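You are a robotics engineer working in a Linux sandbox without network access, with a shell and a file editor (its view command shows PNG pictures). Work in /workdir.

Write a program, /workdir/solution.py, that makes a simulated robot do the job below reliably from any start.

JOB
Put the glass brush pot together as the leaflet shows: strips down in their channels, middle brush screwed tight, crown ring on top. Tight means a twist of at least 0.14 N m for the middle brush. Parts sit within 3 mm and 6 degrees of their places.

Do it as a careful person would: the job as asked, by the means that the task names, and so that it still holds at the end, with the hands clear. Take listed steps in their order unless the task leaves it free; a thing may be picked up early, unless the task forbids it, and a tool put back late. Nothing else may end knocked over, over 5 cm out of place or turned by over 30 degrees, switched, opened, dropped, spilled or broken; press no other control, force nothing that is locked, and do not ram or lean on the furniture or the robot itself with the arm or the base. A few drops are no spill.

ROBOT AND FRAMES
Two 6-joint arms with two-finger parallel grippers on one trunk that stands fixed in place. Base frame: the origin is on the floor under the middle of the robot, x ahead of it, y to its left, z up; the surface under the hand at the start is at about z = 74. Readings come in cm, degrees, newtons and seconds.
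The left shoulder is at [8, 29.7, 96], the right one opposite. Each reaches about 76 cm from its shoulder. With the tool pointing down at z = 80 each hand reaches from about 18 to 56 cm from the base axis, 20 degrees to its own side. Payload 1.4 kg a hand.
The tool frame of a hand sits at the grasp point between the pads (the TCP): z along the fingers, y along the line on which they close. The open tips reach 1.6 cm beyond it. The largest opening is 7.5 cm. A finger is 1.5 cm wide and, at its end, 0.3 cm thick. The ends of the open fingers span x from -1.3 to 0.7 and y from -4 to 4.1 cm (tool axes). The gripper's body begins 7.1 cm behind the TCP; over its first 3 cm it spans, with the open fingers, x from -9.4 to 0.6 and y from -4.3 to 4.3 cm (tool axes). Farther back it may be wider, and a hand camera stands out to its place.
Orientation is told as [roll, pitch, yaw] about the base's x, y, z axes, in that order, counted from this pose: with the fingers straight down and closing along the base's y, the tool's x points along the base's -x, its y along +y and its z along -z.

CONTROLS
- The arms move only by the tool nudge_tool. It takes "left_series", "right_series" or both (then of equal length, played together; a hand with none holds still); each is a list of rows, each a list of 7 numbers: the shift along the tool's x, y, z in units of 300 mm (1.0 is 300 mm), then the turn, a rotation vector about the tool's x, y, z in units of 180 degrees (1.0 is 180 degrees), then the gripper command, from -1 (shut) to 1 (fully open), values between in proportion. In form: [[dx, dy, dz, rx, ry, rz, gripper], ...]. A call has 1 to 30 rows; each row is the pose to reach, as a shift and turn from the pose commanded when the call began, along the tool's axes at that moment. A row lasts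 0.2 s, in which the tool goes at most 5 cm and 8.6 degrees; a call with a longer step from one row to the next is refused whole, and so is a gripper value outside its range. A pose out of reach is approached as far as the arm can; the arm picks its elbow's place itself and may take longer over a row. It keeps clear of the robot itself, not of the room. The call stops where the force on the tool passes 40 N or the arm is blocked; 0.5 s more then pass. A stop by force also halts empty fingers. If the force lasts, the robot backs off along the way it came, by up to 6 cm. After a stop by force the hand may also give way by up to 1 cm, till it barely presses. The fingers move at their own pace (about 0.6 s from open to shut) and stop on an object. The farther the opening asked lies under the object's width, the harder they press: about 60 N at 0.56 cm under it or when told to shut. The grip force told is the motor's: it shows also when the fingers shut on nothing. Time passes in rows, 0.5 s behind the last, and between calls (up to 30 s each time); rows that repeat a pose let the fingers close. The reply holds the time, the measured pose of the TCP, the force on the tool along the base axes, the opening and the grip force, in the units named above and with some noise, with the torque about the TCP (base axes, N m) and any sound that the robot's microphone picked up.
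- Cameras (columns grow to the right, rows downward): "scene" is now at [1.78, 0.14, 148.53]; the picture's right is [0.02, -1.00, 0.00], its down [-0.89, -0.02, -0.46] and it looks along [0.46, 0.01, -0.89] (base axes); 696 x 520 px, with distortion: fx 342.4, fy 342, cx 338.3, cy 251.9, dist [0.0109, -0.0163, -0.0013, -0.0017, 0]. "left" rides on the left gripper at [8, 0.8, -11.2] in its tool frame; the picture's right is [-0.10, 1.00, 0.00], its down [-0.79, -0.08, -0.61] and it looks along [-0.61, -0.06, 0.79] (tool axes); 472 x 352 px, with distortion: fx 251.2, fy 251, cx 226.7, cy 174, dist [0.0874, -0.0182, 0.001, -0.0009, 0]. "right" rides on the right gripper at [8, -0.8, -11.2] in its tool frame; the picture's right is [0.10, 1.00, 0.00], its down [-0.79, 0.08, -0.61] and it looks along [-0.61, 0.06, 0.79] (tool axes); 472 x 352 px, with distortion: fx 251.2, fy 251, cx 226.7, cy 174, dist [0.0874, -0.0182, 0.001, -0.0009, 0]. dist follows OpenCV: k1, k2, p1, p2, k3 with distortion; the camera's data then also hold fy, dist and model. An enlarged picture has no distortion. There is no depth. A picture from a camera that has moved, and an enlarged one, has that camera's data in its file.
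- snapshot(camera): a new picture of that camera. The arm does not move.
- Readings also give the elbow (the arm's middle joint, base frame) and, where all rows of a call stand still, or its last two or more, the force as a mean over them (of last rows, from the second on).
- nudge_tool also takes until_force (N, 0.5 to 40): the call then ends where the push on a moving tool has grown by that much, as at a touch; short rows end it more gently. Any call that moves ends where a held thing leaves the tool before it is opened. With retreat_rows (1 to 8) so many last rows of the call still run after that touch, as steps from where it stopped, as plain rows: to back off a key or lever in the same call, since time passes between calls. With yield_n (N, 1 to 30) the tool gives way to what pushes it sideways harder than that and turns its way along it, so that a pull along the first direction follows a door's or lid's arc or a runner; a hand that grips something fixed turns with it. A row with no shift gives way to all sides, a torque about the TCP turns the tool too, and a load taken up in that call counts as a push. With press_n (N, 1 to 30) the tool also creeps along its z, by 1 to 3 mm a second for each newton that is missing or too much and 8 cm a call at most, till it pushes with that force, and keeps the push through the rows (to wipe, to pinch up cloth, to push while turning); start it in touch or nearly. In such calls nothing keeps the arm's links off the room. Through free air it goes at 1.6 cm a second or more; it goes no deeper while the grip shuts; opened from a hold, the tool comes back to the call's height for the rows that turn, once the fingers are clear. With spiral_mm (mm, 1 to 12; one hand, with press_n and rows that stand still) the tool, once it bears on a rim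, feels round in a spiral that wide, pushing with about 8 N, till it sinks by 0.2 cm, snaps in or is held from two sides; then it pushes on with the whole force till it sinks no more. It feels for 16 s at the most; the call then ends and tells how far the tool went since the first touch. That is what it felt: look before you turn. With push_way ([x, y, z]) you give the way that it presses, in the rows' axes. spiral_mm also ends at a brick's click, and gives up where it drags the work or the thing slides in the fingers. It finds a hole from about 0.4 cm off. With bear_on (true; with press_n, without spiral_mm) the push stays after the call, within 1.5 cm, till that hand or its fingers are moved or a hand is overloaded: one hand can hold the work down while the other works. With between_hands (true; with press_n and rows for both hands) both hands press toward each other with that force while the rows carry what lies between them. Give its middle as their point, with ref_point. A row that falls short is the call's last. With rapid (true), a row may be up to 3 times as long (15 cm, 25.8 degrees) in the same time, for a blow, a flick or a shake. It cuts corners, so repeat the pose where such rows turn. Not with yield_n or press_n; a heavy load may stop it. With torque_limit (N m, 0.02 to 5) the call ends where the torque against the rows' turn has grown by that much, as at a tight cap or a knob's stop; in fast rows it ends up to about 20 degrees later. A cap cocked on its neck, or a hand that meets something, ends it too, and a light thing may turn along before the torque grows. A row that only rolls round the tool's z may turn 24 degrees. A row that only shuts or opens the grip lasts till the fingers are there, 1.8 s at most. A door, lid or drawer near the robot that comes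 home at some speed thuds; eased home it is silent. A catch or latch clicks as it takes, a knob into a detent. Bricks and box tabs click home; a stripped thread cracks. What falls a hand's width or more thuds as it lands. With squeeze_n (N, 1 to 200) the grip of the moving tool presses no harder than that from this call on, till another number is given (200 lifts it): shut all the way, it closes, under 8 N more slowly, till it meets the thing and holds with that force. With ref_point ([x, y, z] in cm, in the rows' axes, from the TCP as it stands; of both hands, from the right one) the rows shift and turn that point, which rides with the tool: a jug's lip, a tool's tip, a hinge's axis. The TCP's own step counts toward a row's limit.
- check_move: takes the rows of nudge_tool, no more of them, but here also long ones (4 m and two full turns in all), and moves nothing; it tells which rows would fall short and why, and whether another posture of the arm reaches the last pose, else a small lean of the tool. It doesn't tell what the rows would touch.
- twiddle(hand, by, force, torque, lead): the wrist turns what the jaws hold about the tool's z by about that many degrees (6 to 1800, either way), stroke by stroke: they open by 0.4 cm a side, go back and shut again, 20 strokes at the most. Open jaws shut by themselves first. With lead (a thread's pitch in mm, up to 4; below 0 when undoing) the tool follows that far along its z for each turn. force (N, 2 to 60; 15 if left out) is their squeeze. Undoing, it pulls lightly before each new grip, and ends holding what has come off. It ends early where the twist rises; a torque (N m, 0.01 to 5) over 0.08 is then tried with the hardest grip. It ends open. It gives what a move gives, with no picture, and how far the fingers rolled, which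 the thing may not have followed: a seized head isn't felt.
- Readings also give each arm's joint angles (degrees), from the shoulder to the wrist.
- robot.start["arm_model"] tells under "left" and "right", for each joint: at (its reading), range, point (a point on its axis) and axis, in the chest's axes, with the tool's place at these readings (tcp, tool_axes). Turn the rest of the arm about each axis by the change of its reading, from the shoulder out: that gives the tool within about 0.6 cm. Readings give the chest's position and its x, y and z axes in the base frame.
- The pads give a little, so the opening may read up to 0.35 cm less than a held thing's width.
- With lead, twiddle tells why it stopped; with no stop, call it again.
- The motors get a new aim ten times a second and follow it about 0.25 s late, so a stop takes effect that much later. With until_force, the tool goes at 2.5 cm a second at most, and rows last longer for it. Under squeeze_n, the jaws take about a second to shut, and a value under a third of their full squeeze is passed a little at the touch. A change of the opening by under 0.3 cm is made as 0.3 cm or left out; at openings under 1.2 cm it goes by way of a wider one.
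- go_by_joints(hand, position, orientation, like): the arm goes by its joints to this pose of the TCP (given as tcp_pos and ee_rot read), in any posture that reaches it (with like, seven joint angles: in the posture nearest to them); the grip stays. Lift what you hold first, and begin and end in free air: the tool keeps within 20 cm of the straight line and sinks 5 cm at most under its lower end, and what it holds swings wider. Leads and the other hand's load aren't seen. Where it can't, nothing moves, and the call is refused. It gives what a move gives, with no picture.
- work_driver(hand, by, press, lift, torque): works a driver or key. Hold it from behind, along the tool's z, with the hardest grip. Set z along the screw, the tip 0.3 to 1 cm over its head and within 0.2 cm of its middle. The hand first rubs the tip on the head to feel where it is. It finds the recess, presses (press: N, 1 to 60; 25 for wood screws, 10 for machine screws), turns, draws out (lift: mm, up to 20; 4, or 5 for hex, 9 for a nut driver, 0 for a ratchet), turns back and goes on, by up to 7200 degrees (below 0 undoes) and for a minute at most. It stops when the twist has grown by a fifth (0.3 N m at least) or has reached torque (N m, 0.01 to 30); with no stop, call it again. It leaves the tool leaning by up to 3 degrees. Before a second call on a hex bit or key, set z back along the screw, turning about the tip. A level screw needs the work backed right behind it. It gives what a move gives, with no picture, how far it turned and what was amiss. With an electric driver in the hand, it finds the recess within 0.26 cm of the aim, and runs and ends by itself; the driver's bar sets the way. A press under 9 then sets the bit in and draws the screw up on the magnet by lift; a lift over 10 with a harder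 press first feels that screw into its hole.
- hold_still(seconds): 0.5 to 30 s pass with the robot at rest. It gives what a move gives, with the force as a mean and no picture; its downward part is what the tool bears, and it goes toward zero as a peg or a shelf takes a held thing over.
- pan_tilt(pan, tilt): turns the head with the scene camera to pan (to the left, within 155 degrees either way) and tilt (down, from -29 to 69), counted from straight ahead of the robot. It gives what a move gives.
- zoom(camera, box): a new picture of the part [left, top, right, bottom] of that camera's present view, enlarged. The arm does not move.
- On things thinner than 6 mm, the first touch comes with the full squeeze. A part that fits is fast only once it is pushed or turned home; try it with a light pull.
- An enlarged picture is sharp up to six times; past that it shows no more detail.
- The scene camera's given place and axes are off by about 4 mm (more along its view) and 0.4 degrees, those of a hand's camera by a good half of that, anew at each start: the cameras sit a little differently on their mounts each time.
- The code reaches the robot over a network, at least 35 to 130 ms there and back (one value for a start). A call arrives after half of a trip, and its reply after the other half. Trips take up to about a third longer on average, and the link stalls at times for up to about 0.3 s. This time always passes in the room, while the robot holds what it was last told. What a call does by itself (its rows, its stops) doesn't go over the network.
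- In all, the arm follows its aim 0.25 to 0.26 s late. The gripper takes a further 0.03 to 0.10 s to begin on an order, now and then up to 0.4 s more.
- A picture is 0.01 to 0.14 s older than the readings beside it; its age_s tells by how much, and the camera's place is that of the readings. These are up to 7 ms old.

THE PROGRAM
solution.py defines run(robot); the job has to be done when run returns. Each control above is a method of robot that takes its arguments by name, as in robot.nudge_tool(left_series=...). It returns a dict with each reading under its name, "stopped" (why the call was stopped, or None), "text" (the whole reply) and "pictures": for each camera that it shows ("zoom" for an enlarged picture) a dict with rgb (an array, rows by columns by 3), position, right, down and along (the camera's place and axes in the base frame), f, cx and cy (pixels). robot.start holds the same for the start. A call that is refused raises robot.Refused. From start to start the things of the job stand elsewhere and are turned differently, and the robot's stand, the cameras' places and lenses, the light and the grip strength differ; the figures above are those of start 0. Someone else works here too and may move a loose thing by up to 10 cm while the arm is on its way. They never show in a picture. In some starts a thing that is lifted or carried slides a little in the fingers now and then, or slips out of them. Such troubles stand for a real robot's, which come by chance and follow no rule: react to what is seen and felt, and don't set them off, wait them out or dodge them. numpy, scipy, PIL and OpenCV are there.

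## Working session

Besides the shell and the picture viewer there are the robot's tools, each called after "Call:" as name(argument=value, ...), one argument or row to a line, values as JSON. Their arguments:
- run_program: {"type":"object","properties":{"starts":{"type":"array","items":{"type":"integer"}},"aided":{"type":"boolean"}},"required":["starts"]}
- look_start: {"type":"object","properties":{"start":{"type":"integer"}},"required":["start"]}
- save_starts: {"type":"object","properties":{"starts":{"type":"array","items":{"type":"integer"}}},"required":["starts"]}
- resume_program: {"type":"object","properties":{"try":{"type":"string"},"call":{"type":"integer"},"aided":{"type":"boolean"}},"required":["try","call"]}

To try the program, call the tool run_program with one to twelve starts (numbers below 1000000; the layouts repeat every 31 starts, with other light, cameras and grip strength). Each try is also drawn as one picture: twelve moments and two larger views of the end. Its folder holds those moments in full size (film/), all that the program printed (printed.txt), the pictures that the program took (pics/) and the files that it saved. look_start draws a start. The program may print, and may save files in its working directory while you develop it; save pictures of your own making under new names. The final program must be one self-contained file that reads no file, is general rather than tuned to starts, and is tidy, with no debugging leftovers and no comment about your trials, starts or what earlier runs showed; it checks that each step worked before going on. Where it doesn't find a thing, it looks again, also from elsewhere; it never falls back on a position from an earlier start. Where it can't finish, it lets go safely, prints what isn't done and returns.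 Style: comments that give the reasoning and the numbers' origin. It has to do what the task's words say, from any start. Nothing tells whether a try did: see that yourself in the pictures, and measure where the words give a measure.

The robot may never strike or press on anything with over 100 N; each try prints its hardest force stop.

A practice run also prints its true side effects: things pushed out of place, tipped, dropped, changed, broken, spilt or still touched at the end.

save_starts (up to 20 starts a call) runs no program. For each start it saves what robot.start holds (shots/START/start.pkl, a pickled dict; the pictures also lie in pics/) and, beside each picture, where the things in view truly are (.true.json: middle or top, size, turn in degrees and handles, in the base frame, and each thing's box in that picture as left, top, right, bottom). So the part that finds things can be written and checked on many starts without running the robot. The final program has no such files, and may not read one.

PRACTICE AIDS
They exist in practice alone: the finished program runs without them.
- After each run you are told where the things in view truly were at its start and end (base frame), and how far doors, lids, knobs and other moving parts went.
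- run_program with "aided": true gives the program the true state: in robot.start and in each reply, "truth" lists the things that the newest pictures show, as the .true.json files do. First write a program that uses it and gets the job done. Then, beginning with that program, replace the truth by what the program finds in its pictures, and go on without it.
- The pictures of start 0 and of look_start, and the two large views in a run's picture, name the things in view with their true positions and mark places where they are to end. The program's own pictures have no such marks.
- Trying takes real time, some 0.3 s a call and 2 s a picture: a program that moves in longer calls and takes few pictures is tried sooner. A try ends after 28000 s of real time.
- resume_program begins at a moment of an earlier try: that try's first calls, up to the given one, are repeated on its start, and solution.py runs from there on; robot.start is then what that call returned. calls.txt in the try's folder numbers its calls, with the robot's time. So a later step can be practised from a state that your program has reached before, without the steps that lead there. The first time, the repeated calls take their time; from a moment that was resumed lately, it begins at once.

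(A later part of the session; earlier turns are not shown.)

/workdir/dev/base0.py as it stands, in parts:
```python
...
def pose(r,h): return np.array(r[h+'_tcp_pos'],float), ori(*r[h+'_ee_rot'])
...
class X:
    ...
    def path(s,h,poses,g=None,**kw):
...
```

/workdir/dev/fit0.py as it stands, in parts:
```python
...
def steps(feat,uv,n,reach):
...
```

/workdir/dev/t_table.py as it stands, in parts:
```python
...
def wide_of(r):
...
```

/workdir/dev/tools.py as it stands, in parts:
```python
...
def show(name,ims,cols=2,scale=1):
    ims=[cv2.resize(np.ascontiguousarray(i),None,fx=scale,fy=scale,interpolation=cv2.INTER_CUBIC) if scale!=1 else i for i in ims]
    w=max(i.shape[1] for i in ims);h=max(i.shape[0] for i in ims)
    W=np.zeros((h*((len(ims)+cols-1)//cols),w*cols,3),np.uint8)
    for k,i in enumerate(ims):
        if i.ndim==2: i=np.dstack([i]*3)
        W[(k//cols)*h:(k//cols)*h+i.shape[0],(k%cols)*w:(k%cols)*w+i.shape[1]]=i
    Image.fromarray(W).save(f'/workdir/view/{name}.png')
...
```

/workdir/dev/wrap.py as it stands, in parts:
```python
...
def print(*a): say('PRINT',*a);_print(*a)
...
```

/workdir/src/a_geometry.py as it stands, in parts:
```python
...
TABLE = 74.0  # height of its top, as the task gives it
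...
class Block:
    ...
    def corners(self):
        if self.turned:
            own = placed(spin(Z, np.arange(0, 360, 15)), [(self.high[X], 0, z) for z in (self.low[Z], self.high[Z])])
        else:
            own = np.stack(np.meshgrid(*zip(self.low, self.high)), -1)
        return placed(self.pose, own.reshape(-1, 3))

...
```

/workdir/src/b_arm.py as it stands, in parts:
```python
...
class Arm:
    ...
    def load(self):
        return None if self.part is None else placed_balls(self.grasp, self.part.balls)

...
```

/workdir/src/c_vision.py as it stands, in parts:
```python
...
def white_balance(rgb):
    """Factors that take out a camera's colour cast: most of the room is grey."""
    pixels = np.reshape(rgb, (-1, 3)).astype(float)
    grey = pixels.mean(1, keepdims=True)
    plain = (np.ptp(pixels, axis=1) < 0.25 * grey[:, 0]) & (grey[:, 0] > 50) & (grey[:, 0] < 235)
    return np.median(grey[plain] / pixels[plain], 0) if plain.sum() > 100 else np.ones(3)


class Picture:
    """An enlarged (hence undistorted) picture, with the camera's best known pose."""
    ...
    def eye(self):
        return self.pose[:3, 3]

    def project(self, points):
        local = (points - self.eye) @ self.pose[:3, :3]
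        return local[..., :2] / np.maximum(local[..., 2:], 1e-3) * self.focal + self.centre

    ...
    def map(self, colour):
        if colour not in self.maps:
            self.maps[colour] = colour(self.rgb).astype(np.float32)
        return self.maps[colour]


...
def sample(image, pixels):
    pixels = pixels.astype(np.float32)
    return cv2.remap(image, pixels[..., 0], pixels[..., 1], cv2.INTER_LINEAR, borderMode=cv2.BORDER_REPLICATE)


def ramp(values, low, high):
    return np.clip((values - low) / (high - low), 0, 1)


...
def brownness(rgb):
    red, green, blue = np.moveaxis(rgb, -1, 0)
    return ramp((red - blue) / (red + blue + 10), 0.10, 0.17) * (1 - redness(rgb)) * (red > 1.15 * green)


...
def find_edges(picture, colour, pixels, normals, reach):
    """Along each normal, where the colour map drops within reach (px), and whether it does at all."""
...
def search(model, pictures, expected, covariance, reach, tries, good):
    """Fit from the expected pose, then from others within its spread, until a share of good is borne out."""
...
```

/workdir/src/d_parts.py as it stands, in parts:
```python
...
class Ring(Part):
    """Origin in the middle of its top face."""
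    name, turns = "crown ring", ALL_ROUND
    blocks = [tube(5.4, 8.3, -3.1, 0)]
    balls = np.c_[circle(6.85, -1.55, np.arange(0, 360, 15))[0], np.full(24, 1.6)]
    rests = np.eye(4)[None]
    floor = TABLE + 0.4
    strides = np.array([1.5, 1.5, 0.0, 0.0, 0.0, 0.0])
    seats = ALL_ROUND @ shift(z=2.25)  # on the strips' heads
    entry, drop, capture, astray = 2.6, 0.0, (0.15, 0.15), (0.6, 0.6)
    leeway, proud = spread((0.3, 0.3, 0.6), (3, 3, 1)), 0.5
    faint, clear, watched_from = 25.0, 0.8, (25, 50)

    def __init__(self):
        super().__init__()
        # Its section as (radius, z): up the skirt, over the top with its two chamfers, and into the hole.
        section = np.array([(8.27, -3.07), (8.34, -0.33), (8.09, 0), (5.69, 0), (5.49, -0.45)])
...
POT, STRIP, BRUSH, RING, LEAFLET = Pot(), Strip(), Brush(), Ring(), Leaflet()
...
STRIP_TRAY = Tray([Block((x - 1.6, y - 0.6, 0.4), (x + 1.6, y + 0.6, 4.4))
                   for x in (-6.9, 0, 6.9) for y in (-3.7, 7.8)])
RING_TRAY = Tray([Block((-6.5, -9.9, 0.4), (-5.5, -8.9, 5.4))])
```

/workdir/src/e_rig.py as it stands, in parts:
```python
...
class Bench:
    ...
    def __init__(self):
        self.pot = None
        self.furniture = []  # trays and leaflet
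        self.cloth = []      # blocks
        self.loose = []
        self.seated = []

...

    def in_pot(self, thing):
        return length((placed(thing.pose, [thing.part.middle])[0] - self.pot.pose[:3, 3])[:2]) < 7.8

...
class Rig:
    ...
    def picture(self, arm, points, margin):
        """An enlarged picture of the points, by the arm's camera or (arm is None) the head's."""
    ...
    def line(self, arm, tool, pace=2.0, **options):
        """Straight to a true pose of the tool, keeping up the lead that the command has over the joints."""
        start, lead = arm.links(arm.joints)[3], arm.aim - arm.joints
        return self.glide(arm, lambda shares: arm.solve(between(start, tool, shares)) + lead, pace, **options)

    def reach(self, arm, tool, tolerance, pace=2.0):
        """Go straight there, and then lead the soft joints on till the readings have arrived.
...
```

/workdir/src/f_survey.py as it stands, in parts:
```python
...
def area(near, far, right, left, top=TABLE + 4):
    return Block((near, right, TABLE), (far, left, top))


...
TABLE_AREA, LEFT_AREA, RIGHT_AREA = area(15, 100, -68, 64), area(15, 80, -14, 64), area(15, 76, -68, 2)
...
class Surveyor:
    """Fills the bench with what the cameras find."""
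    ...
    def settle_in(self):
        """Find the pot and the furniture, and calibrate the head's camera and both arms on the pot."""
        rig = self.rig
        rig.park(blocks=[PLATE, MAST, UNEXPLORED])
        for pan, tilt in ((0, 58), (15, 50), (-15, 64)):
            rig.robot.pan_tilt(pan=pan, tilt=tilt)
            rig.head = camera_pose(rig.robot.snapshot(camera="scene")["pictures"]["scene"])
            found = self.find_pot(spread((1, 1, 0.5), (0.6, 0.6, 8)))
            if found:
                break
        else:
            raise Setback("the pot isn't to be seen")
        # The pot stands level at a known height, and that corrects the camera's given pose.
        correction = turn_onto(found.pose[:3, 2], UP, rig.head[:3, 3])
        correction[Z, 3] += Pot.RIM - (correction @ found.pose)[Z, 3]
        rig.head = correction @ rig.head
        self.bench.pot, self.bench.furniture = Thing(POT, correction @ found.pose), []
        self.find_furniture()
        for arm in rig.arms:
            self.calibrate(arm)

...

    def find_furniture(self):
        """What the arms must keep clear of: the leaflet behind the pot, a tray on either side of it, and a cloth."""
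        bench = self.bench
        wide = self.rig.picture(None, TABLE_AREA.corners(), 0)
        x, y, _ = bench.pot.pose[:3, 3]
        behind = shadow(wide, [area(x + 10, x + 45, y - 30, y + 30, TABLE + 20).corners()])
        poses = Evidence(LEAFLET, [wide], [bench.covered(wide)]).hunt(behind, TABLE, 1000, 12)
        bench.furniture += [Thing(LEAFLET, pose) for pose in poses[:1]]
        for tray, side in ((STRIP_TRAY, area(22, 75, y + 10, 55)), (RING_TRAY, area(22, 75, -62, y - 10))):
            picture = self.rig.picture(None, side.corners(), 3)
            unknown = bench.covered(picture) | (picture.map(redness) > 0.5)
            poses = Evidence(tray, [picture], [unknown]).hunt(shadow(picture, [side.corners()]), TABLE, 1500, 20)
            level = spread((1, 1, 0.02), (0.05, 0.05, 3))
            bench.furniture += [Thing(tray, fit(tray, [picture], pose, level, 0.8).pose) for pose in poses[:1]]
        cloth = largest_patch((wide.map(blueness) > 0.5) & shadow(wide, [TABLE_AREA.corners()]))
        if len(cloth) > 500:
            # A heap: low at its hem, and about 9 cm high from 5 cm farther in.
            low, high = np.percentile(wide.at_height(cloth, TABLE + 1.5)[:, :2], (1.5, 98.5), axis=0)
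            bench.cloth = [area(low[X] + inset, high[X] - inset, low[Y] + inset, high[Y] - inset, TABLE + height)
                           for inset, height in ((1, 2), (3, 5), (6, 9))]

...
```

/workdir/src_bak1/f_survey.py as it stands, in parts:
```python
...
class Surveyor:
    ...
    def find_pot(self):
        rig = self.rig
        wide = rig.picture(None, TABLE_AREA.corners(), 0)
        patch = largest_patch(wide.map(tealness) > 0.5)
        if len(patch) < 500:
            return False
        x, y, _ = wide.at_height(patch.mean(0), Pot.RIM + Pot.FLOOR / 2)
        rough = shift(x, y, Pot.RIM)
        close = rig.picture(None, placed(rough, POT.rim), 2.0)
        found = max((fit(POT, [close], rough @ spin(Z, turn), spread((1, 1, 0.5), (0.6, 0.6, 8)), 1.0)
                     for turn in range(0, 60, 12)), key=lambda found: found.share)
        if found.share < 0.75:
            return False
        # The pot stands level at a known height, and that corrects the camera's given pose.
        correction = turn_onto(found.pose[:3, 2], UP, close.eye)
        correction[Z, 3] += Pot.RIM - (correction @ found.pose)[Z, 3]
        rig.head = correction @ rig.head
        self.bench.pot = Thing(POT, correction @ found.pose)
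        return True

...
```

```bash
cd /workdir && cat > dev/t_trays.py <<'E'
from dev.lib import *
import json,os,re
runs=sorted([r for r in os.listdir('runs') if r[:3]>='017' and os.path.exists(f'runs/{r}/log.pkl')],key=lambda r:(int(r.split('start')[1])%31,r))
truth={}
for r in runs:
    L=[]
    with open(f'runs/{r}/log.pkl','rb') as h:
        try:
            while len(L)<120:
                L.append(pickle.load(h))
        except EOFError: pass
    lay=int(r.split('start')[1])%31
    for e in L:
        for t in e['truth'] or []:
            if t['name'] in('strip tray','ring tray','brush pot leaflet'): truth.setdefault((lay,t['name']),t)
    e=[e for e in L if e['kind']=='choose']
    if not e: continue
    s=''
    for n,p in e[0]['bench']['furniture']:
        t=truth.get((lay,{'STRIP_TRAY':'strip tray','RING_TRAY':'ring tray','LEAFLET':'brush pot leaflet'}[n]))
        yaw=np.degrees(np.arctan2(p[1,0],p[0,0]))
        if n!='LEAFLET': s+=f' | {n} {p[:2,3].round(1)} {yaw:.0f}'+(f' err {(p[:2,3]-t["centre"][:2]).round(1)} {(yaw-t["yaw"]-90+180)%360-180:.0f}' if t else '')
    print(lay,r,s)
pickle.dump(truth,open('dev/furn_truth.pkl','wb'))
E
./py dev/t_trays.py; sed -n 150,411p src/c_vision.py
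```

```text
0 017_start0  | STRIP_TRAY [42.7 26.8] -84 err [0.1 0. ] -90 | RING_TRAY [ 48.  -36.8] -92 err [ 0.1 -0.1] -90
0 019_start31  | STRIP_TRAY [43.  27.1] -83 err [0.4 0.3] -89 | RING_TRAY [ 48.6 -36.5] -92 err [0.7 0.2] -90
0 022_start62  | STRIP_TRAY [43.1 27. ] -83 err [0.5 0.2] -89 | RING_TRAY [ 48.6 -36.6] -92 err [0.7 0.1] -90
1 017_start1  | STRIP_TRAY [53.  13.9] -88 err [-0.7  0.6] -90 | RING_TRAY [ 49.2 -42.8] 91 err [-0.4  0.3] 90
1 018_start1  | STRIP_TRAY [53.  13.9] -88 err [-0.7  0.6] -90 | RING_TRAY [ 49.2 -42.8] 91 err [-0.4  0.3] 90
1 021_start32  | STRIP_TRAY [53.8 13.1] -88 err [ 0.1 -0.2] -90 | RING_TRAY [ 47.5 -45.6] -179 err [-2.1 -2.5] 180
1 022_start63  | STRIP_TRAY [53.5 13. ] -88 err [-0.2 -0.3] -90 | RING_TRAY [ 47.1 -45.7] -179 err [-2.5 -2.6] 180
2 017_start2  | STRIP_TRAY [48.7 14.4] -102 err [0.2 0.4] -90 | RING_TRAY [ 46.3 -47.4] 82 err [0.6 0.2] 91
2 018_start2  | STRIP_TRAY [48.8 14.4] -102 err [0.3 0.4] -90 | RING_TRAY [ 46.4 -47.3] -98 err [0.7 0.3] -89
2 019_start33  | STRIP_TRAY [48.7 14.3] -102 err [0.2 0.3] -90 | RING_TRAY [ 44.  -49.1] 172 err [-1.7 -1.5] -179
2 022_start64  | STRIP_TRAY [48.6 13.8] -102 err [ 0.1 -0.2] -90 | RING_TRAY [ 45.7 -48. ] -99 err [ 0.  -0.4] -90
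3 018_start3  | STRIP_TRAY [46.  32.1] -82 err [0.4 0.2] -90 | RING_TRAY [ 47.2 -25.3] 92 err [0.5 0.2] 90
3 021_start34  | STRIP_TRAY [45.9 32.1] -82 err [0.3 0.2] -90 | RING_TRAY [ 47.6 -25.3] 93 err [0.9 0.2] 91
4 018_start4  | STRIP_TRAY [39.7 36.4] -84 err [-0.4  0.4] -90 | RING_TRAY [ 19.1 -30.6] -92 err [-16.8   0.8] -90
4 021_start35  | STRIP_TRAY [40.3 35.5] -84 err [ 0.2 -0.5] -90 | RING_TRAY [ 17.9 -31.2] -94 err [-18.    0.2] -92
5 017_start5  | STRIP_TRAY [48.7 25.5] -107 err [-0.  -0.3] -90 | RING_TRAY [ 51.  -43.5] -95 err [-0.3 -0.3] -90
5 018_start5  | STRIP_TRAY [48.5 25.5] -107 err [-0.2 -0.3] -90 | RING_TRAY [ 50.9 -43.6] -95 err [-0.4 -0.4] -90
5 021_start36  | STRIP_TRAY [48.8 25.7] -107 err [ 0.1 -0.1] -90 | RING_TRAY [ 51.5 -43.4] -95 err [ 0.2 -0.2] -90
6 017_start6  | STRIP_TRAY [49.1 29.5] -90 err [0.6 0.5] -90 | RING_TRAY [ 53.  -28.6] -78 err [0.8 0.4] -90
6 019_start37  | STRIP_TRAY [48.3 29. ] -90 err [-0.2 -0. ] -90 | RING_TRAY [ 52.1 -29.1] -78 err [-0.1 -0.1] -90
6 022_start68  | STRIP_TRAY [48.3 29.3] -89 err [-0.2  0.3] -89 | RING_TRAY [ 52.7 -28.8] -78 err [0.5 0.2] -90
7 019_start38  | STRIP_TRAY [46.  34.3] -91 err [-0.1 -0.2] -91 | RING_TRAY [ 47.3 -31.1] 81 err [-0.3 -0.6] 90
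7 022_start69  | STRIP_TRAY [46.6 34.2] -91 err [ 0.5 -0.3] -91 | RING_TRAY [ 47.9 -31. ] 81 err [ 0.3 -0.5] 90
8 019_start8  | STRIP_TRAY [43.7 16.8] -85 err [0.3 1. ] -90 | RING_TRAY [ 42.8 -43.3] 106 err [0.3 0.6] 90
8 021_start39  | STRIP_TRAY [43.8 16. ] -85 err [0.4 0.2] -90 | RING_TRAY [ 42.9 -44. ] -74 err [ 0.4 -0.1] -90
9 018_start9  | STRIP_TRAY [54.9 23.4] -92 err [ 0.1 -0.1] -90 | RING_TRAY [ 54.8 -44.1] 83 err [-0.  -0.3] 89
9 021_start40  | STRIP_TRAY [55.3 23.4] -92 err [ 0.5 -0.1] -90 | RING_TRAY [ 55.3 -44. ] 84 err [ 0.5 -0.2] 90
10 018_start10  | STRIP_TRAY [41.4 23.2] -95 err [-0.1  0. ] -89 | RING_TRAY [ 46.2 -43.2] -90 err [ 0. -0.] -90
10 022_start72  | STRIP_TRAY [41.6 23.5] -95 err [0.1 0.3] -89 | RING_TRAY [ 46.5 -42.9] -90 err [0.3 0.3] -90
11 018_start11  | STRIP_TRAY [43.4 24. ] -90 err [-0.1  0. ] -90 | RING_TRAY [ 43.5 -39.2] -90 err [ 0.  -0.2] -90
11 021_start42  | STRIP_TRAY [43.4 24.3] -90 err [-0.1  0.3] -90 | RING_TRAY [ 43.4 -39. ] -90 err [-0.1 -0. ] -90
12 017_start12  | STRIP_TRAY [54.9 23.5] -89 err [0.2 0.1] -90 | RING_TRAY [ 55.2 -43.8] -93 err [ 0.  -0.1] -90
12 018_start12  | STRIP_TRAY [54.9 23.7] -89 err [0.2 0.3] -90 | RING_TRAY [ 55.2 -43.7] -93 err [ 0. -0.] -90
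12 021_start43  | STRIP_TRAY [54.8 23.1] -89 err [ 0.1 -0.3] -90 | RING_TRAY [ 55.5 -43.9] -92 err [ 0.3 -0.2] -89
13 018_start13  | STRIP_TRAY [38.7 14.3] -90 err [0.2 0.3] -90 | RING_TRAY [ 37.9 -53.3] 91 err [0.3 0.1] 90
13 021_start44  | STRIP_TRAY [39.4 14.2] -90 err [0.9 0.2] -90 | RING_TRAY [ 38.7 -53.2] 91 err [1.1 0.2] 90
13 022_start75  | STRIP_TRAY [38.7 13.9] -90 err [ 0.2 -0.1] -90 | RING_TRAY [ 37.4 -53.5] 90 err [-0.2 -0.1] 89
14 019_start45  | STRIP_TRAY [52.7 27.9] -72 err [-0.1  0. ] -90 | RING_TRAY [ 50.6 -39.7] 79 err [-0.   0.1] 90
14 022_start76  | STRIP_TRAY [53.1 28. ] -72 err [0.3 0.1] -90 | RING_TRAY [64.7  1.3] -60 err [14.1 41.1] -49
15 019_start15  | STRIP_TRAY [48.4 26.3] -98 err [1.1 0.1] -90 | RING_TRAY [ 46.2 -40.2] -95 err [ 1.1 -0. ] -90
15 022_start77  | STRIP_TRAY [47.5 25.3] -98 err [ 0.2 -0.9] -90 | RING_TRAY [ 45.  -41.2] 85 err [-0.1 -1. ] 90
16 017_start16  | STRIP_TRAY [54.  28.7] -90 err [ 0.5 -0.3] -90 | RING_TRAY [ 52.2 -35.3] -105 err [ 0.6 -0.4] -90
16 019_start47  | STRIP_TRAY [52.8 29.1] -90 err [-0.7  0.1] -90 | RING_TRAY [ 51.2 -34.8] -105 err [-0.4  0.1] -90
16 022_start78  | STRIP_TRAY [53.4 29.3] -90 err [-0.1  0.3] -90 | RING_TRAY [ 51.6 -34.8] -105 err [-0.   0.1] -90
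17 019_start17  | STRIP_TRAY [51.5 18.8] -103 err [-0.1  0.6] -90 | RING_TRAY [ 53.1 -46.6] 86 err [0.1 0.6] 90
17 021_start48  | STRIP_TRAY [52.2 18.4] -104 err [0.6 0.2] -91 | RING_TRAY [ 53.3 -47. ] 86 err [0.3 0.2] 90
18 017_start18  | STRIP_TRAY [55.7 23.6] -90 err [0.2 0.2] -90 | RING_TRAY [ 54.4 -48.4] -86 err [ 0.5 -0.1] -90
18 018_start18  | STRIP_TRAY [55.8 23.6] -90 err [0.3 0.2] -90 | RING_TRAY [ 54.4 -48.3] -86 err [ 0.5 -0. ] -90
18 019_start18  | STRIP_TRAY [55.7 23.6] -90 err [0.2 0.2] -90 | RING_TRAY [ 54.4 -48.3] -86 err [0.5 0. ] -90
18 021_start49  | STRIP_TRAY [55.6 22.8] -90 err [ 0.1 -0.6] -90 | RING_TRAY [ 53.6 -49.1] -87 err [-0.3 -0.8] -91
18 022_start80  | STRIP_TRAY [56.  23.2] -90 err [ 0.5 -0.2] -90 | RING_TRAY [ 54.2 -48.6] -86 err [ 0.3 -0.3] -90
19 019_start19  | STRIP_TRAY [43.1 28.9] -90 err [-0.4 -0.1] -90 | RING_TRAY [ 42.8 -34.4] 90 err [-0.7 -0.4] 90
19 020_start19  | STRIP_TRAY [43.1 28.9] -90 err [-0.4 -0.1] -90 | RING_TRAY [ 42.9 -34.4] -90 err [-0.6 -0.4] -90
19 020_start50  | STRIP_TRAY [42.6 28.8] -90 err [-0.9 -0.2] -90 | RING_TRAY [ 42.8 -34.4] 90 err [-0.7 -0.4] 90
19 022_start81  | STRIP_TRAY [43.7 29.6] -90 err [0.2 0.6] -90 | RING_TRAY [ 43.5 -33.6] -90 err [0.  0.4] -90
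20 019_start20  | STRIP_TRAY [48.2 19.7] -94 err [0.  0.3] -89 | RING_TRAY [ 52.6 -41.5] 177 err [-1.8  2.2] -179
20 021_start51  | STRIP_TRAY [48.  19.8] -94 err [-0.2  0.4] -89 | RING_TRAY [ 54.2 -43.4] -94 err [-0.2  0.3] -90
class Solid:
    """A convex body that knows its outline as seen from any side."""

    def __init__(self, corners, spacing=0.25):
        self.corners = np.array(corners, float)
        planes = ConvexHull(self.corners).equations
        self.planes = planes[np.unique(planes.round(4) + 0.0, axis=0, return_index=True)[1]]
        touches = abs(self.corners @ self.planes[:, :3].T + self.planes[:, 3]) < 1e-3
        marks = []
        for i, j in zip(*np.triu_indices(len(self.corners), 1)):
            faces = np.flatnonzero(touches[i] & touches[j])
            if len(faces) == 2:
                edge = self.corners[j] - self.corners[i]
                count = max(1, round(length(edge) / spacing))
                marks += [(self.corners[i] + edge * (k + 0.5) / count, unit(edge), faces) for k in range(count)]
        self.points, self.tangents, self.faces = map(np.array, zip(*marks))

    def outline(self, eye):
        """Points on the outline, and there the direction out of the body, square to the sight line."""
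        facing = self.planes[:, :3] @ eye + self.planes[:, 3] > 0
        on = facing[self.faces[:, 0]] != facing[self.faces[:, 1]]
        points = self.points[on]
        outward = unit(np.cross(self.tangents[on], points - eye))
        outward *= np.sign((outward * (points - self.corners.mean(0))).sum(1))[:, None]
        return points, outward

    def entry(self, eye, points):
        """Where sight lines enter the body (0 at the eye, 1 at the point); infinite if they miss it."""
        rate = (points - eye) @ self.planes[:, :3].T
        when = -(self.planes[:, :3] @ eye + self.planes[:, 3]) / np.where(abs(rate) < 1e-9, 1e-9, rate)
        enter, leave = np.where(rate < 0, when, -np.inf).max(1), np.where(rate >= 0, when, np.inf).min(1)
        return np.where(enter < leave, enter, np.inf)


def joint_outline(eye, solids, screens=()):
    """The outline of several solids of one colour, less what other solids screen."""
    found = []
    for solid in solids:
        points, outward = solid.outline(eye)
        keep = np.ones(len(points), bool)
        for other in solids:
            if other is not solid:
                keep &= np.isinf(other.entry(eye, points + 0.1 * outward))
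        for screen in screens:
            keep &= screen.entry(eye, points - 0.08 * outward) > 1
        found.append((points[keep], outward[keep]))
    return [np.vstack(column) for column in zip(*found)]


def find_edges(picture, colour, pixels, normals, reach):
    """Along each normal, where the colour map drops within reach (px), and whether it does at all."""
    step = max(reach / 12, 0.5)
    offsets = np.arange(-int(reach / step) - 3, int(reach / step) + 4) * step
    spots = pixels[:, None] + offsets[:, None] * normals[:, None]
    profile = sample(picture.map(colour), spots)
    drop = profile[:, :-4] - profile[:, 4:]
    offsets, rows = offsets[2:-2], np.arange(len(pixels))
    window = np.exp(-0.5 * (offsets / reach) ** 2)
    best = (drop * window).argmax(1)
    found = drop[rows, best] > 0.1  # well above the pictures' grain
    if step < 1 and colour is not bushiness:
        # The maps aren't linear in a blurred edge's mix, so the raw colours give the exact place.
        rgb = sample(picture.rgb, spots)
        drop = length(rgb[:, 1:-3] - rgb[:, 3:-1])
        best = np.where(abs(offsets - offsets[best][:, None]) <= 1.5, drop, -1).argmax(1)
    best = np.clip(best, 1, len(offsets) - 2)
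    before, peak, after = (drop[rows, best + k] for k in (-1, 0, 1))
    vertex = np.clip(0.5 * (before - after) / np.minimum(before - 2 * peak + after, -1e-6), -0.5, 0.5)
    return offsets[best] + vertex * step, found


class Fit:
    """A model's pose and its covariance; per picture, where it is seen and how many edge points bear it out."""

    def __init__(self, pose, covariance, seen, tried, met):
        self.pose, self.covariance, self.seen, self.counts = pose, covariance, seen, met
        self.tried, self.count, self.share = tried.sum(), met.sum(), met.sum() / max(tried.sum(), 1)
        self.likeness = 0.0  # of its colours; Evidence fills it in


def match_edges(model, picture, pose, reach):
    """For each colour of the model's outline: its points, the nearest edges, their normals, and how they count."""
    for colour, points, outward in model.outline(placed(inverse(pose), [picture.eye])[0]):
        shown = picture.shows(placed(pose, points))
        if not shown.any():
            continue
        points, outward, world = points[shown], outward[shown] @ pose[:3, :3].T, placed(pose, points[shown])
        pixels = picture.project(world)
        # The outward direction is square to the edge in space, but not quite so in the picture.
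        tangent = np.cross(outward, unit(world - picture.eye))
        normals = unit((picture.project(world + 0.01 * tangent) - pixels)[:, ::-1] * [1, -1])
        normals *= np.sign((normals * (picture.project(world + 0.01 * outward) - pixels)).sum(1))[:, None]
        span = max(reach * picture.scale(world.mean(0)), 2.5)
        offsets, found = find_edges(picture, colour, pixels, normals, span)
        yield points, pixels + normals * offsets[:, None], normals, found, span


def fit(model, pictures, expected, covariance, reach, start=None, slack=0.01):
    """Pull a model onto the edges in the pictures, looking within reach (cm) at first and its grain at last.

    Each camera after the first may stand about slack (cm) off its given place.
    """
    pose = expected if start is None else start
    offsets = np.zeros((len(pictures), 3))
    prior = block_diag(np.linalg.inv(covariance), 1e4 * np.eye(3), np.eye(offsets.size - 3) / slack ** 2)
    for reach in [reach * 0.65 ** k for k in range(12) if reach * 0.65 ** k > model.grain] + [model.grain] * 2:
        matches = [(index, *match) for index, picture in enumerate(pictures)
                   for match in match_edges(model, picture, shift(*offsets[index]) @ pose, reach)]
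        for _ in range(2):
            information, slope = prior.copy(), prior @ np.r_[to_twist(inverse(expected) @ pose), offsets.ravel()]
            tried, met = np.zeros((2, len(pictures)))
            for index, points, targets, normals, found, span in matches:
                picture, seen = pictures[index], shift(*offsets[index]) @ pose
                local = placed(inverse(picture.pose) @ seen, points)
                miss = ((picture.project(placed(seen, points)) - targets) * normals).sum(1)
                pull = np.c_[normals, -(normals * local[:, :2]).sum(1) / local[:, 2]]
                pull = pull * picture.focal / local[:, 2:] @ picture.pose[:3, :3].T
                jacobian = np.c_[pull @ pose[:3, :3], np.cross(points, pull @ pose[:3, :3]),
                                 np.kron(np.eye(len(pictures))[index], pull)]
                # Cauchy weights; neighbours on one edge err alike, so six count as one.
                weight = found / (miss ** 2 + (span / 5) ** 2) / 6
                information += jacobian.T @ (jacobian * weight[:, None])
                slope += jacobian.T @ (weight * miss)
                tried[index] += len(points)
                met[index] += (found & (abs(miss) < 0.45 * span)).sum()
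            step = -np.linalg.solve(information, slope)
            pose, offsets = pose @ from_twist(step[:6]), offsets + step[6:].reshape(-1, 3)
    return Fit(pose, np.linalg.inv(information)[:6, :6], shift(*offsets.T) @ pose, tried, met)


def search(model, pictures, expected, covariance, reach, tries, good):
    """Fit from the expected pose, then from others within its spread, until a share of good is borne out."""
    draws = np.random.default_rng(0).multivariate_normal(np.zeros(6), covariance, tries)
    draws[0] = 0
    best = None
    for draw in draws:
        found = fit(model, pictures, expected, covariance, reach, expected @ from_twist(draw))
        if best is None or found.share * found.count > best.share * best.count:
            best = found
        if best.share >= good and best.count >= 40:
            break
    return best


class Skin:
    """A part's surface in one colour; the screen is a box of the part that may hide some of it."""

    def __init__(self, colour, blocks, spacing, worth=1.0, screen=None):
        self.colour, self.worth, self.screen = colour, worth, screen
        self.points, self.areas = (np.vstack(column).astype(np.float32)
                                   for column in zip(*(block.patches(spacing) for block in blocks)))
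        self.area = length(self.areas).sum()


class Evidence:
    """What some pictures say for and against a part's being somewhere.

    unknown holds, per picture, the pixels that other things cover and that say nothing.
    """

    def __init__(self, part, pictures, unknown):
        self.part, self.pictures, self.unknown = part, pictures, unknown
        self.random = np.random.default_rng(0)
        self.gains = {}

    def gain(self, index, skin, blur):
        """Per pixel, what it is worth if the skin lies there. Blurred, it draws a search from farther off."""
        if (index, skin, blur) not in self.gains:
            picture = self.pictures[index]
            # What can't be seen counts a little against a pose, or parts would be found in hiding.
            gain = np.where(self.unknown[index], -0.15, 2 * picture.map(skin.colour) - 1).astype(np.float32)
            gain[[0, -1]] = gain[:, [0, -1]] = -0.15
            if blur:
                middle = picture.at_height(picture.size / 2, TABLE)
                gain = cv2.GaussianBlur(gain, (0, 0), max(blur * picture.scale(middle), 1)) + 0.3
            self.gains[index, skin, blur] = gain
        return self.gains[index, skin, blur]

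    def likeness_in(self, index, poses, blur=0):
        """For each pose, the square cm that have the colour they should have, less those that haven't."""
        picture, total = self.pictures[index], 0
        eyes = placed(inverse(poses), [picture.eye]).astype(np.float32)
        for skin in self.part.skins:
            sights = eyes - skin.points
            facing = np.maximum(np.einsum("...i,...i", sights, skin.areas), 0) / length(eyes)
            if skin.screen is not None:
                facing *= ~skin.screen.hides(skin.points, sights)
            local = placed((inverse(picture.pose) @ poses).astype(np.float32), skin.points)
            pixels = local[..., :2] / np.maximum(local[..., 2:], 1) * picture.focal + picture.centre
            total = total + skin.worth * (facing * sample(self.gain(index, skin, blur), pixels)).sum(-1)
        return total

    def likeness(self, poses, blur=0):
        return np.mean([self.likeness_in(index, poses, blur) for index in range(len(self.pictures))], 0)

    def climb(self, poses, climbers, vary):
        """The better ones of many poses climb by ever smaller random steps; gives them with the best first."""
        poses = poses[np.argsort(-self.likeness(poses, 0.2))[:climbers]]
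        for step in range(16):
            trials = np.concatenate([poses[:, None], vary(np.repeat(poses[:, None], 13, 1), 0.88 ** step)], 1)
            scores = self.likeness(trials.reshape(-1, 4, 4), 0.2 if step < 7 else 0).reshape(len(poses), -1)
            order = np.argsort(-scores.max(1))
            poses = trials[order, scores.argmax(1)[order]]
        return poses

    def hunt(self, where, floor, seeds=3000, climbers=50):
        """Likely poses of a part that rests on a floor: seeds are thrown on its colour, and climb."""
        part, picture, skin, random = self.part, self.pictures[0], self.part.skins[0], self.random
        rows, columns = np.nonzero((picture.map(skin.colour) > 0.5) & where & ~self.unknown[0])
        if len(rows) < 10:
            return []
        poses = spin(Z, random.uniform(*part.headings, seeds)) @ random.choice(part.rests, seeds)
        poses[:, 2, 3] = floor - placed(poses, part.corners)[..., 2].min(-1)
        anchors = placed(poses, random.choice(skin.points, seeds)[:, None])[:, 0]
        poses[:, :3, 3] += picture.at_height(random.choice(np.c_[columns, rows], seeds), anchors[:, 2:]) - anchors

        def vary(poses, size):
            shape = poses.shape[:2] + (6,)
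            twists = random.normal(size=shape) * (random.random(shape) < 0.5) * part.strides * size
            poses = poses @ shift(*part.middle) @ from_twist(twists) @ shift(*-part.middle)
            # One picture can't tell the depth, so the part is slid along the sight line till it
            # rests on the floor. Two can, and it need only stay above the floor.
            height = placed(poses, part.corners)[..., 2].min(-1) - floor
            drop = height if len(self.pictures) == 1 else np.minimum(height + 0.3, 0)
            sights = placed(poses, [part.middle])[..., 0, :] - picture.eye
            poses[..., :3, 3] -= sights * (drop / sights[..., 2])[..., None]
            return poses

        return list(self.climb(poses, climbers, vary))

    def around(self, expected, covariance):
        """Likely poses of a part whose pose is known within a spread."""
        def vary(poses, size):
            twists = self.random.multivariate_normal(np.zeros(6), covariance, poses.shape[:-2])
            return poses @ from_twist(0.3 * size * twists)

        return list(self.climb(vary(np.tile(expected, (600, 1, 1)), 4), 12, vary))

    def judge(self, poses, covariance, slack, expected=None):
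        """Fit the outline from the best few poses that differ, and take what edges and colours bear out best."""
        part, starts = self.part, []
        for pose in poses:
            if len(starts) < 5 and all(part.apart(pose, start) > 1.0 for start in starts):
                starts.append(pose)
        if expected is None:
            starts += [start @ twin for start in starts[:2] for twin in part.twins]
        fits = [fit(part, self.pictures, start if expected is None else expected, covariance, 0.5, start, slack)
                for start in starts]
        for found in fits:
            found.likeness = np.mean([self.likeness_in(index, seen[None]) for index, seen in enumerate(found.seen)])
        # Five edge points, about a cm of outline, weigh as much as a square cm of colour.
        return max(fits, key=lambda found: found.likeness + 0.2 * found.share * found.count / len(self.pictures))


def shadow(picture, bodies, margin=0):
    """The pixels that convex bodies, each given by its corners, cover."""
    mask = np.zeros(picture.rgb.shape[:2], np.uint8)
    for corners in bodies:
        if ((corners - picture.eye) @ picture.pose[:3, 2]).min() > 3:
            pixels = np.clip(picture.project(corners), -1e4, 1e4)
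            cv2.fillConvexPoly(mask, cv2.convexHull(pixels.round().astype(np.int32)), 1)
    return cv2.dilate(mask, np.ones((2 * margin + 1,) * 2)) > 0
```

```bash
cd /workdir && cat > dev/v_tray.py <<'E'
from dev.t_table import *
ims=[]
for r in sys.argv[1:]:
    fs=sorted(glob.glob(f'runs/{r}/pics/*_zoom.png'),key=lambda f:int(re.search(r'(\d+)_zoom',f).group(1)));f=fs[4]
    w,b=wide_of(r)
    p=json.load(open(f[:-4]+'.json'));p['rgb']=np.array(Image.open(f).convert('RGB'))
    bal=white_balance(np.array(Image.open(f'runs/{r}/pics/000_scene.png').convert('RGB')));print(bal)
    pic=Picture(p,w.pose,bal,np.zeros((0,4)))
    ims+=[np.clip(pic.rgb,0,255).astype(np.uint8),np.uint8(pic.map(brownness)*255)]
show('a',ims,2,0.7)
E
./py dev/v_tray.py 022_start76 021_start35 022_start63
```

```text
[1.01 1.   0.99]
[1.   0.98 1.02]
[0.96 1.02 1.03]
```

View /workdir/view/a.png

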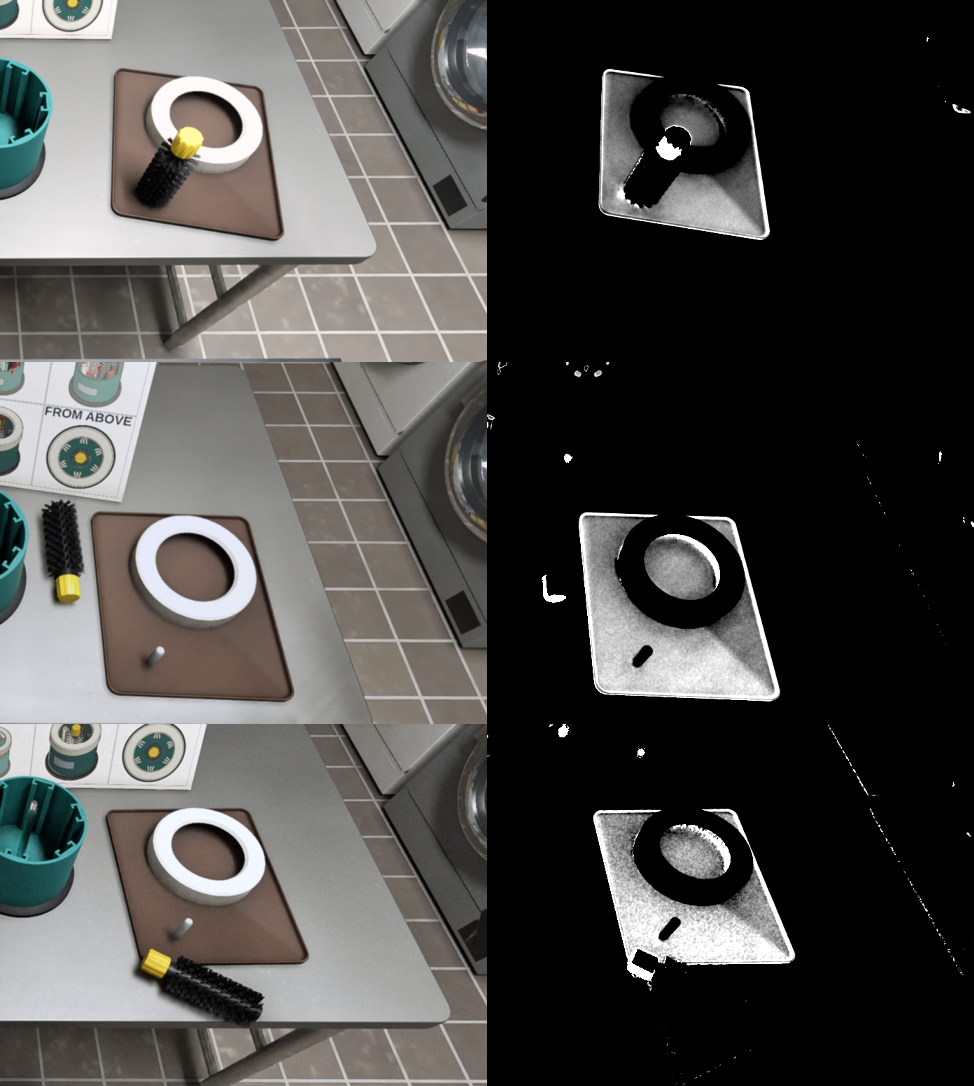

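```bash
cd /workdir && cat > /tmp/e1.py <<'E'
from dev.ed import *
sub('c',"return ramp((red - blue) / (red + blue + 10), 0.10, 0.17) *","return ramp((red - blue) / (red + blue + 10), 0.07, 0.13) *")
sub('d','''    rests = np.eye(4)[None]
    strides = np.array([2.0, 2.0, 0.0, 0.0, 0.0, 0.15])
''','''    rests = np.eye(4)[None]
    headings = (-115, -65)  # a tray faces the robot, more or less
    strides = np.array([2.0, 2.0, 0.0, 0.0, 0.0, 0.1])
''')
sub('e','''        self.pot = None
        self.furniture = []  # trays and leaflet
''','''        self.pot = None
        self.edges = None    # the table's near x, and its right and left y
        self.furniture = []  # trays and leaflet
''')
sub('e','''    def in_pot(self, thing):''','''    def inside(self, points):
        """How far the points lie within the table's edges; the far one is out of reach."""
        near, right, left = self.edges
        return np.minimum(points[..., X] - near, np.minimum(points[..., Y] - right, left - points[..., Y]))

    def in_pot(self, thing):''')
sub('f','''        self.find_furniture()
        for arm''','''        wide = rig.picture(None, TABLE_AREA.corners(), 0)
        self.find_edges(wide)
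        self.find_furniture(wide)
        for arm''')
sub('f','''    def find_furniture(self):
        """What the arms must keep clear of: the leaflet behind the pot, a tray on either side of it, and a cloth."""
        bench = self.bench
        wide = self.rig.picture(None, TABLE_AREA.corners(), 0)
''','''    def find_edges(self, wide):
        """The table stands square to the robot: from the pot outward, an edge is the first line that runs all along."""
        def edge(axis, steps, along):
            points = np.full((len(steps), 100, 3), TABLE)
            points[..., axis], points[..., 1 - axis] = steps[:, None], np.linspace(*along, 100)
            rgb = sample(wide.rgb, wide.project(points))
            contrast = abs(rgb[4:] - rgb[:-4]).max(-1) / (rgb[4:] + rgb[:-4] + 20).mean(-1)
            # Trays and parts never span 85 % of a line. The faintest edge has twice this contrast, the top a third.
            found = np.percentile(contrast, 15, axis=1) > 0.05
            # Where no edge shows, no more is counted on than the search began with.
            return steps[2 + found.argmax()]

        x, y, _ = self.bench.pot.pose[:3, 3]
        # The table is 110 wide and 65 deep, and the pot stands about its middle.
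        near = edge(X, x - np.arange(9, 40, 0.25), (y - 42, y + 42))
        self.bench.edges = near, *(edge(Y, y + side * np.arange(35, 75, 0.25), (near + 3, near + 58)) for side in (-1, 1))

    def find_furniture(self, wide):
        """What the arms must keep clear of: the leaflet behind the pot, a tray on either side of it, and a cloth."""
        bench, (near, right, left) = self.bench, self.bench.edges
''')
sub('f','''        for tray, side in ((STRIP_TRAY, area(22, 75, y + 10, 55)), (RING_TRAY, area(22, 75, -62, y - 10))):
''','''        for tray, *between in ((STRIP_TRAY, y + 8, left), (RING_TRAY, right, y - 8)):
            side = area(near, near + 50, *between)
''')
E
./py /tmp/e1.py
cat > dev/t_furn.py <<'E'
from dev.t_table import *
truth=pickle.load(open('dev/furn_truth.pkl','rb'))
runs=sorted([r for r in os.listdir('runs') if r[:3]>='017' and os.path.exists(f'runs/{r}/log.pkl')],key=lambda r:(int(r.split('start')[1])%31,r))
class R: pass
E={}
for r in runs:
    try: wide,b=wide_of(r)
    except EOFError: continue
    lay=int(r.split('start')[1])%31
    fs=sorted(glob.glob(f'runs/{r}/pics/*_zoom.png'),key=lambda f:int(re.search(r'(\d+)_zoom',f).group(1)))
    def pic(k):
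        f=fs[k];p=json.load(open(f[:-4]+'.json'));p['rgb']=np.array(Image.open(f).convert('RGB'))
        return Picture(p,wide.pose,white_balance(np.array(Image.open(f'runs/{r}/pics/000_scene.png').convert('RGB'))),np.zeros((0,4)))
    rig=R();rig.bench=b;q=[pic(3),pic(4)];rig.picture=lambda *a:q.pop(0)
    b.furniture=[];b.loose=[];b.seated=[]
    s=Surveyor(rig);s.find_edges(wide);s.find_furniture(wide);E[lay]=b.edges
    t=''
    for th in b.furniture:
        n={STRIP_TRAY:'strip tray',RING_TRAY:'ring tray',LEAFLET:'brush pot leaflet'}[th.part];T=truth.get((lay,n));p=th.pose
        if T and th.part is not LEAFLET: t+=f' | {n} {(p[:2,3]-T["centre"][:2]).round(1)} {(np.degrees(np.arctan2(p[1,0],p[0,0]))-T["yaw"]+180)%360-180:.0f}'
    print(lay,r,np.round(b.edges,1),'w %.1f'%(b.edges[2]-b.edges[1]),t)
pickle.dump(E,open('dev/edges.pkl','wb'))
E
./py dev/t_furn.py
```

```text
0 017_start0 [ 23.2 -56.9  52.1] w 109.0  | strip tray [0.1 0.1] 0 | ring tray [ 0.1 -0.1] -0
0 019_start31 [ 23.3 -56.6  52.4] w 109.0  | strip tray [0.4 0.3] 1 | ring tray [0.7 0.2] -0
0 022_start62 [ 23.6 -56.7  52.3] w 109.0  | strip tray [0.5 0.2] 1 | ring tray [0.7 0.1] -0
1 017_start1 [ 27.3 -71.3  37.7] w 109.0  | strip tray [-0.7  0.7] 0 | ring tray [-0.3  0.3] 0
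1 018_start1 [ 27.3 -71.3  37.7] w 109.0  | strip tray [-0.7  0.6] 0 | ring tray [-0.4  0.3] 0
1 021_start32 [ 28.1 -72.5  36.5] w 109.0  | strip tray [ 0.1 -0.2] -0 | ring tray [-0.1 -0.5] -1
1 022_start63 [ 27.5 -72.6  36.6] w 109.2  | strip tray [-0.2 -0.3] -0 | ring tray [-0.5 -0.7] -1
2 017_start2 [ 28.3 -71.5  37.7] w 109.2  | strip tray [0.2 0.4] 0 | ring tray [0.6 0.2] 1
2 018_start2 [ 28.3 -71.5  37.7] w 109.2  | strip tray [0.3 0.4] 0 | ring tray [0.7 0.3] 1
2 019_start33 [ 28.2 -71.6  37.4] w 109.0  | strip tray [0.2 0.3] 0 | ring tray [0.5 0.2] 1
2 022_start64 [ 28.1 -72.4  36.6] w 109.0  | strip tray [ 0.1 -0.3] -0 | ring tray [ 0.  -0.4] 0
3 018_start3 [ 23.5 -56.5  52.2] w 108.8  | strip tray [0.4 0.3] 0 | ring tray [0.5 0.2] 0
3 021_start34 [ 23.6 -56.8  52.5] w 109.2  | strip tray [0.3 0.2] 1 | ring tray [0.9 0.2] 1
4 018_start4 [ 18.6 -59.   57.7] w 116.8  | strip tray [-0.4  0.5] -0 | ring tray [-0.7  0.2] -0
4 021_start35 [ 19.6 -59.7  56.6] w 116.2  | strip tray [ 0.2 -0.5] -0 | ring tray [ 0.2 -0.7] -0
5 017_start5 [ 28.  -62.3  46.7] w 109.0  | strip tray [-0.  -0.3] -0 | ring tray [-0.3 -0.3] -0
5 018_start5 [ 27.9 -62.3  46.7] w 109.0  | strip tray [-0.2 -0.3] -0 | ring tray [-0.4 -0.4] -0
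5 021_start36 [ 28.3 -61.9  46.9] w 108.8  | strip tray [ 0.1 -0.1] 0 | ring tray [ 0.2 -0.2] 0
6 017_start6 [ 28.8 -56.4  52.6] w 109.0  | strip tray [0.6 0.5] 0 | ring tray [0.8 0.5] -0
6 019_start37 [ 27.9 -57.   51.8] w 108.8  | strip tray [-0.2 -0. ] -0 | ring tray [-0.1 -0.1] -0
6 022_start68 [ 27.9 -56.7  52.5] w 109.2  | strip tray [-0.2  0.3] 1 | ring tray [0.5 0.2] 0
7 019_start38 [ 27.7 -52.2  45.8] w 98.0  | strip tray [-0.1 -0.2] -1 | ring tray [-0.3 -0.4] 0
7 022_start69 [ 28.3 -52.5  45.8] w 98.2  | strip tray [ 0.5 -0.3] -1 | ring tray [ 0.3 -0.5] -0
8 019_start8 [ 23.5 -67.3  42.7] w 110.0  | strip tray [0.3 0.8] -0 | ring tray [0.3 0.6] 0
8 021_start39 [ 23.6 -67.7  42. ] w 109.8  | strip tray [0.4 0.1] -0 | ring tray [ 0.4 -0.1] 0
9 018_start9 [ 33.  -62.2  46.8] w 109.0  | strip tray [ 0.1 -0.1] 0 | ring tray [-0.  -0.3] -1
9 021_start40 [ 33.5 -62.2  46.8] w 109.0  | strip tray [ 0.5 -0.1] 0 | ring tray [ 0.5 -0.2] -0
10 018_start10 [ 23.  -67.6  41.9] w 109.5  | strip tray [-0.1  0. ] 1 | ring tray [ 0. -0.] -0
10 022_start72 [ 23.3 -67.3  42.4] w 109.8  | strip tray [0.2 0.3] 1 | ring tray [0.3 0.3] -0
11 018_start11 [ 22.8 -61.9  47.1] w 109.0  | strip tray [-0.1  0. ] 0 | ring tray [ 0.  -0.2] 0
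11 021_start42 [ 23.1 -61.6  47.1] w 108.8  | strip tray [-0.1  0.3] -0 | ring tray [-0.1 -0. ] 0
12 017_start12 [ 33.2 -62.1  34.9] w 97.0  | strip tray [ 0.2 -0. ] -0 | ring tray [ 0.  -0.1] 0
12 018_start12 [ 33.1 -62.1  34.9] w 97.0  | strip tray [ 0.2 -0. ] -0 | ring tray [ 0. -0.] 0
12 021_start43 [ 33.2 -62.   34.7] w 96.8  | strip tray [ 0.1 -0.3] 0 | ring tray [ 0.3 -0.2] 1
13 018_start13 [ 19.5 -71.7  37.3] w 109.0  | strip tray [0.2 0.2] -0 | ring tray [0.3 0.1] -0
13 021_start44 [ 20.5 -71.7  37.3] w 109.0  | strip tray [0.9 0.3] 0 | ring tray [1.1 0.2] -0
13 022_start75 [ 19.3 -72.1  36.9] w 109.0  | strip tray [ 0.2 -0.1] -0 | ring tray [-0.2 -0.1] -1
14 019_start45 [ 33.  -61.6  47.1] w 108.8  | strip tray [-0.1  0. ] 0 | ring tray [-0.   0.1] 0
14 022_start76 [ 33.4 -61.8  47.2] w 109.0  | strip tray [0.2 0.4] 0 | ring tray [0.4 0.2] 0
15 019_start15 [ 24.2 -61.8  46.9] w 108.8  | strip tray [1.1 0.1] 0 | ring tray [ 1.1 -0. ] 0
15 022_start77 [ 23.2 -62.8  46. ] w 108.8  | strip tray [ 0.2 -0.9] -0 | ring tray [-0.1 -1. ] -0
16 017_start16 [ 33.5 -57.   40.5] w 97.5  | strip tray [ 0.5 -0.2] 0 | ring tray [ 0.6 -0.3] 0
16 019_start47 [ 32.3 -56.8  40.7] w 97.5  | strip tray [-0.7  0.2] 0 | ring tray [-0.4  0.1] 0
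16 022_start78 [ 32.9 -56.8  40.7] w 97.5  | strip tray [-0.1  0.3] -0 | ring tray [-0.   0.2] 0
17 019_start17 [ 28.1 -67.1  42.6] w 109.8  | strip tray [-0.1  0.6] -0 | ring tray [0.1 0.6] -0
17 021_start48 [ 28.5 -67.8  42.2] w 110.0  | strip tray [0.6 0.2] -1 | ring tray [0.3 0.2] -0
18 017_start18 [ 33.4 -67.1  42.2] w 109.2  | strip tray [0.2 0.2] 0 | ring tray [ 0.5 -0.1] 0
18 018_start18 [ 33.4 -67.1  42.2] w 109.2  | strip tray [0.3 0.2] 0 | ring tray [ 0.5 -0. ] -0
18 019_start18 [ 33.4 -67.1  42.2] w 109.2  | strip tray [0.2 0.2] -0 | ring tray [0.5 0. ] -0
18 021_start49 [ 32.7 -68.1  41.4] w 109.5  | strip tray [ 0.1 -0.6] -0 | ring tray [-0.3 -0.8] -1
18 022_start80 [ 33.5 -68.1  41.9] w 110.0  | strip tray [ 0.5 -0.2] -0 | ring tray [ 0.3 -0.3] -0
19 019_start19 [ 22.5 -57.3  51.7] w 109.0  | strip tray [-0.4 -0.1] -0 | ring tray [-0.6 -0.4] -0
19 020_start19 [ 22.5 -57.2  51.8] w 109.0  | strip tray [-0.4 -0.1] -0 | ring tray [-0.6 -0.4] -0
19 020_start50 [ 22.2 -57.1  51.9] w 109.0  | strip tray [-0.9 -0.2] 0 | ring tray [-0.7 -0.4] 0
19 022_start81 [ 23.1 -56.3  52.5] w 108.8  | strip tray [0.2 0.6] -0 | ring tray [0.  0.4] -0
20 019_start20 [ 28.  -66.7  42.3] w 109.0  | strip tray [0.  0.3] 1 | ring tray [0.1 0.2] 0
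20 021_start51 [ 28.  -67.3  42.5] w 109.8  | strip tray [-0.2  0.4] 1 | ring tray [-0.2  0.3] 0
```

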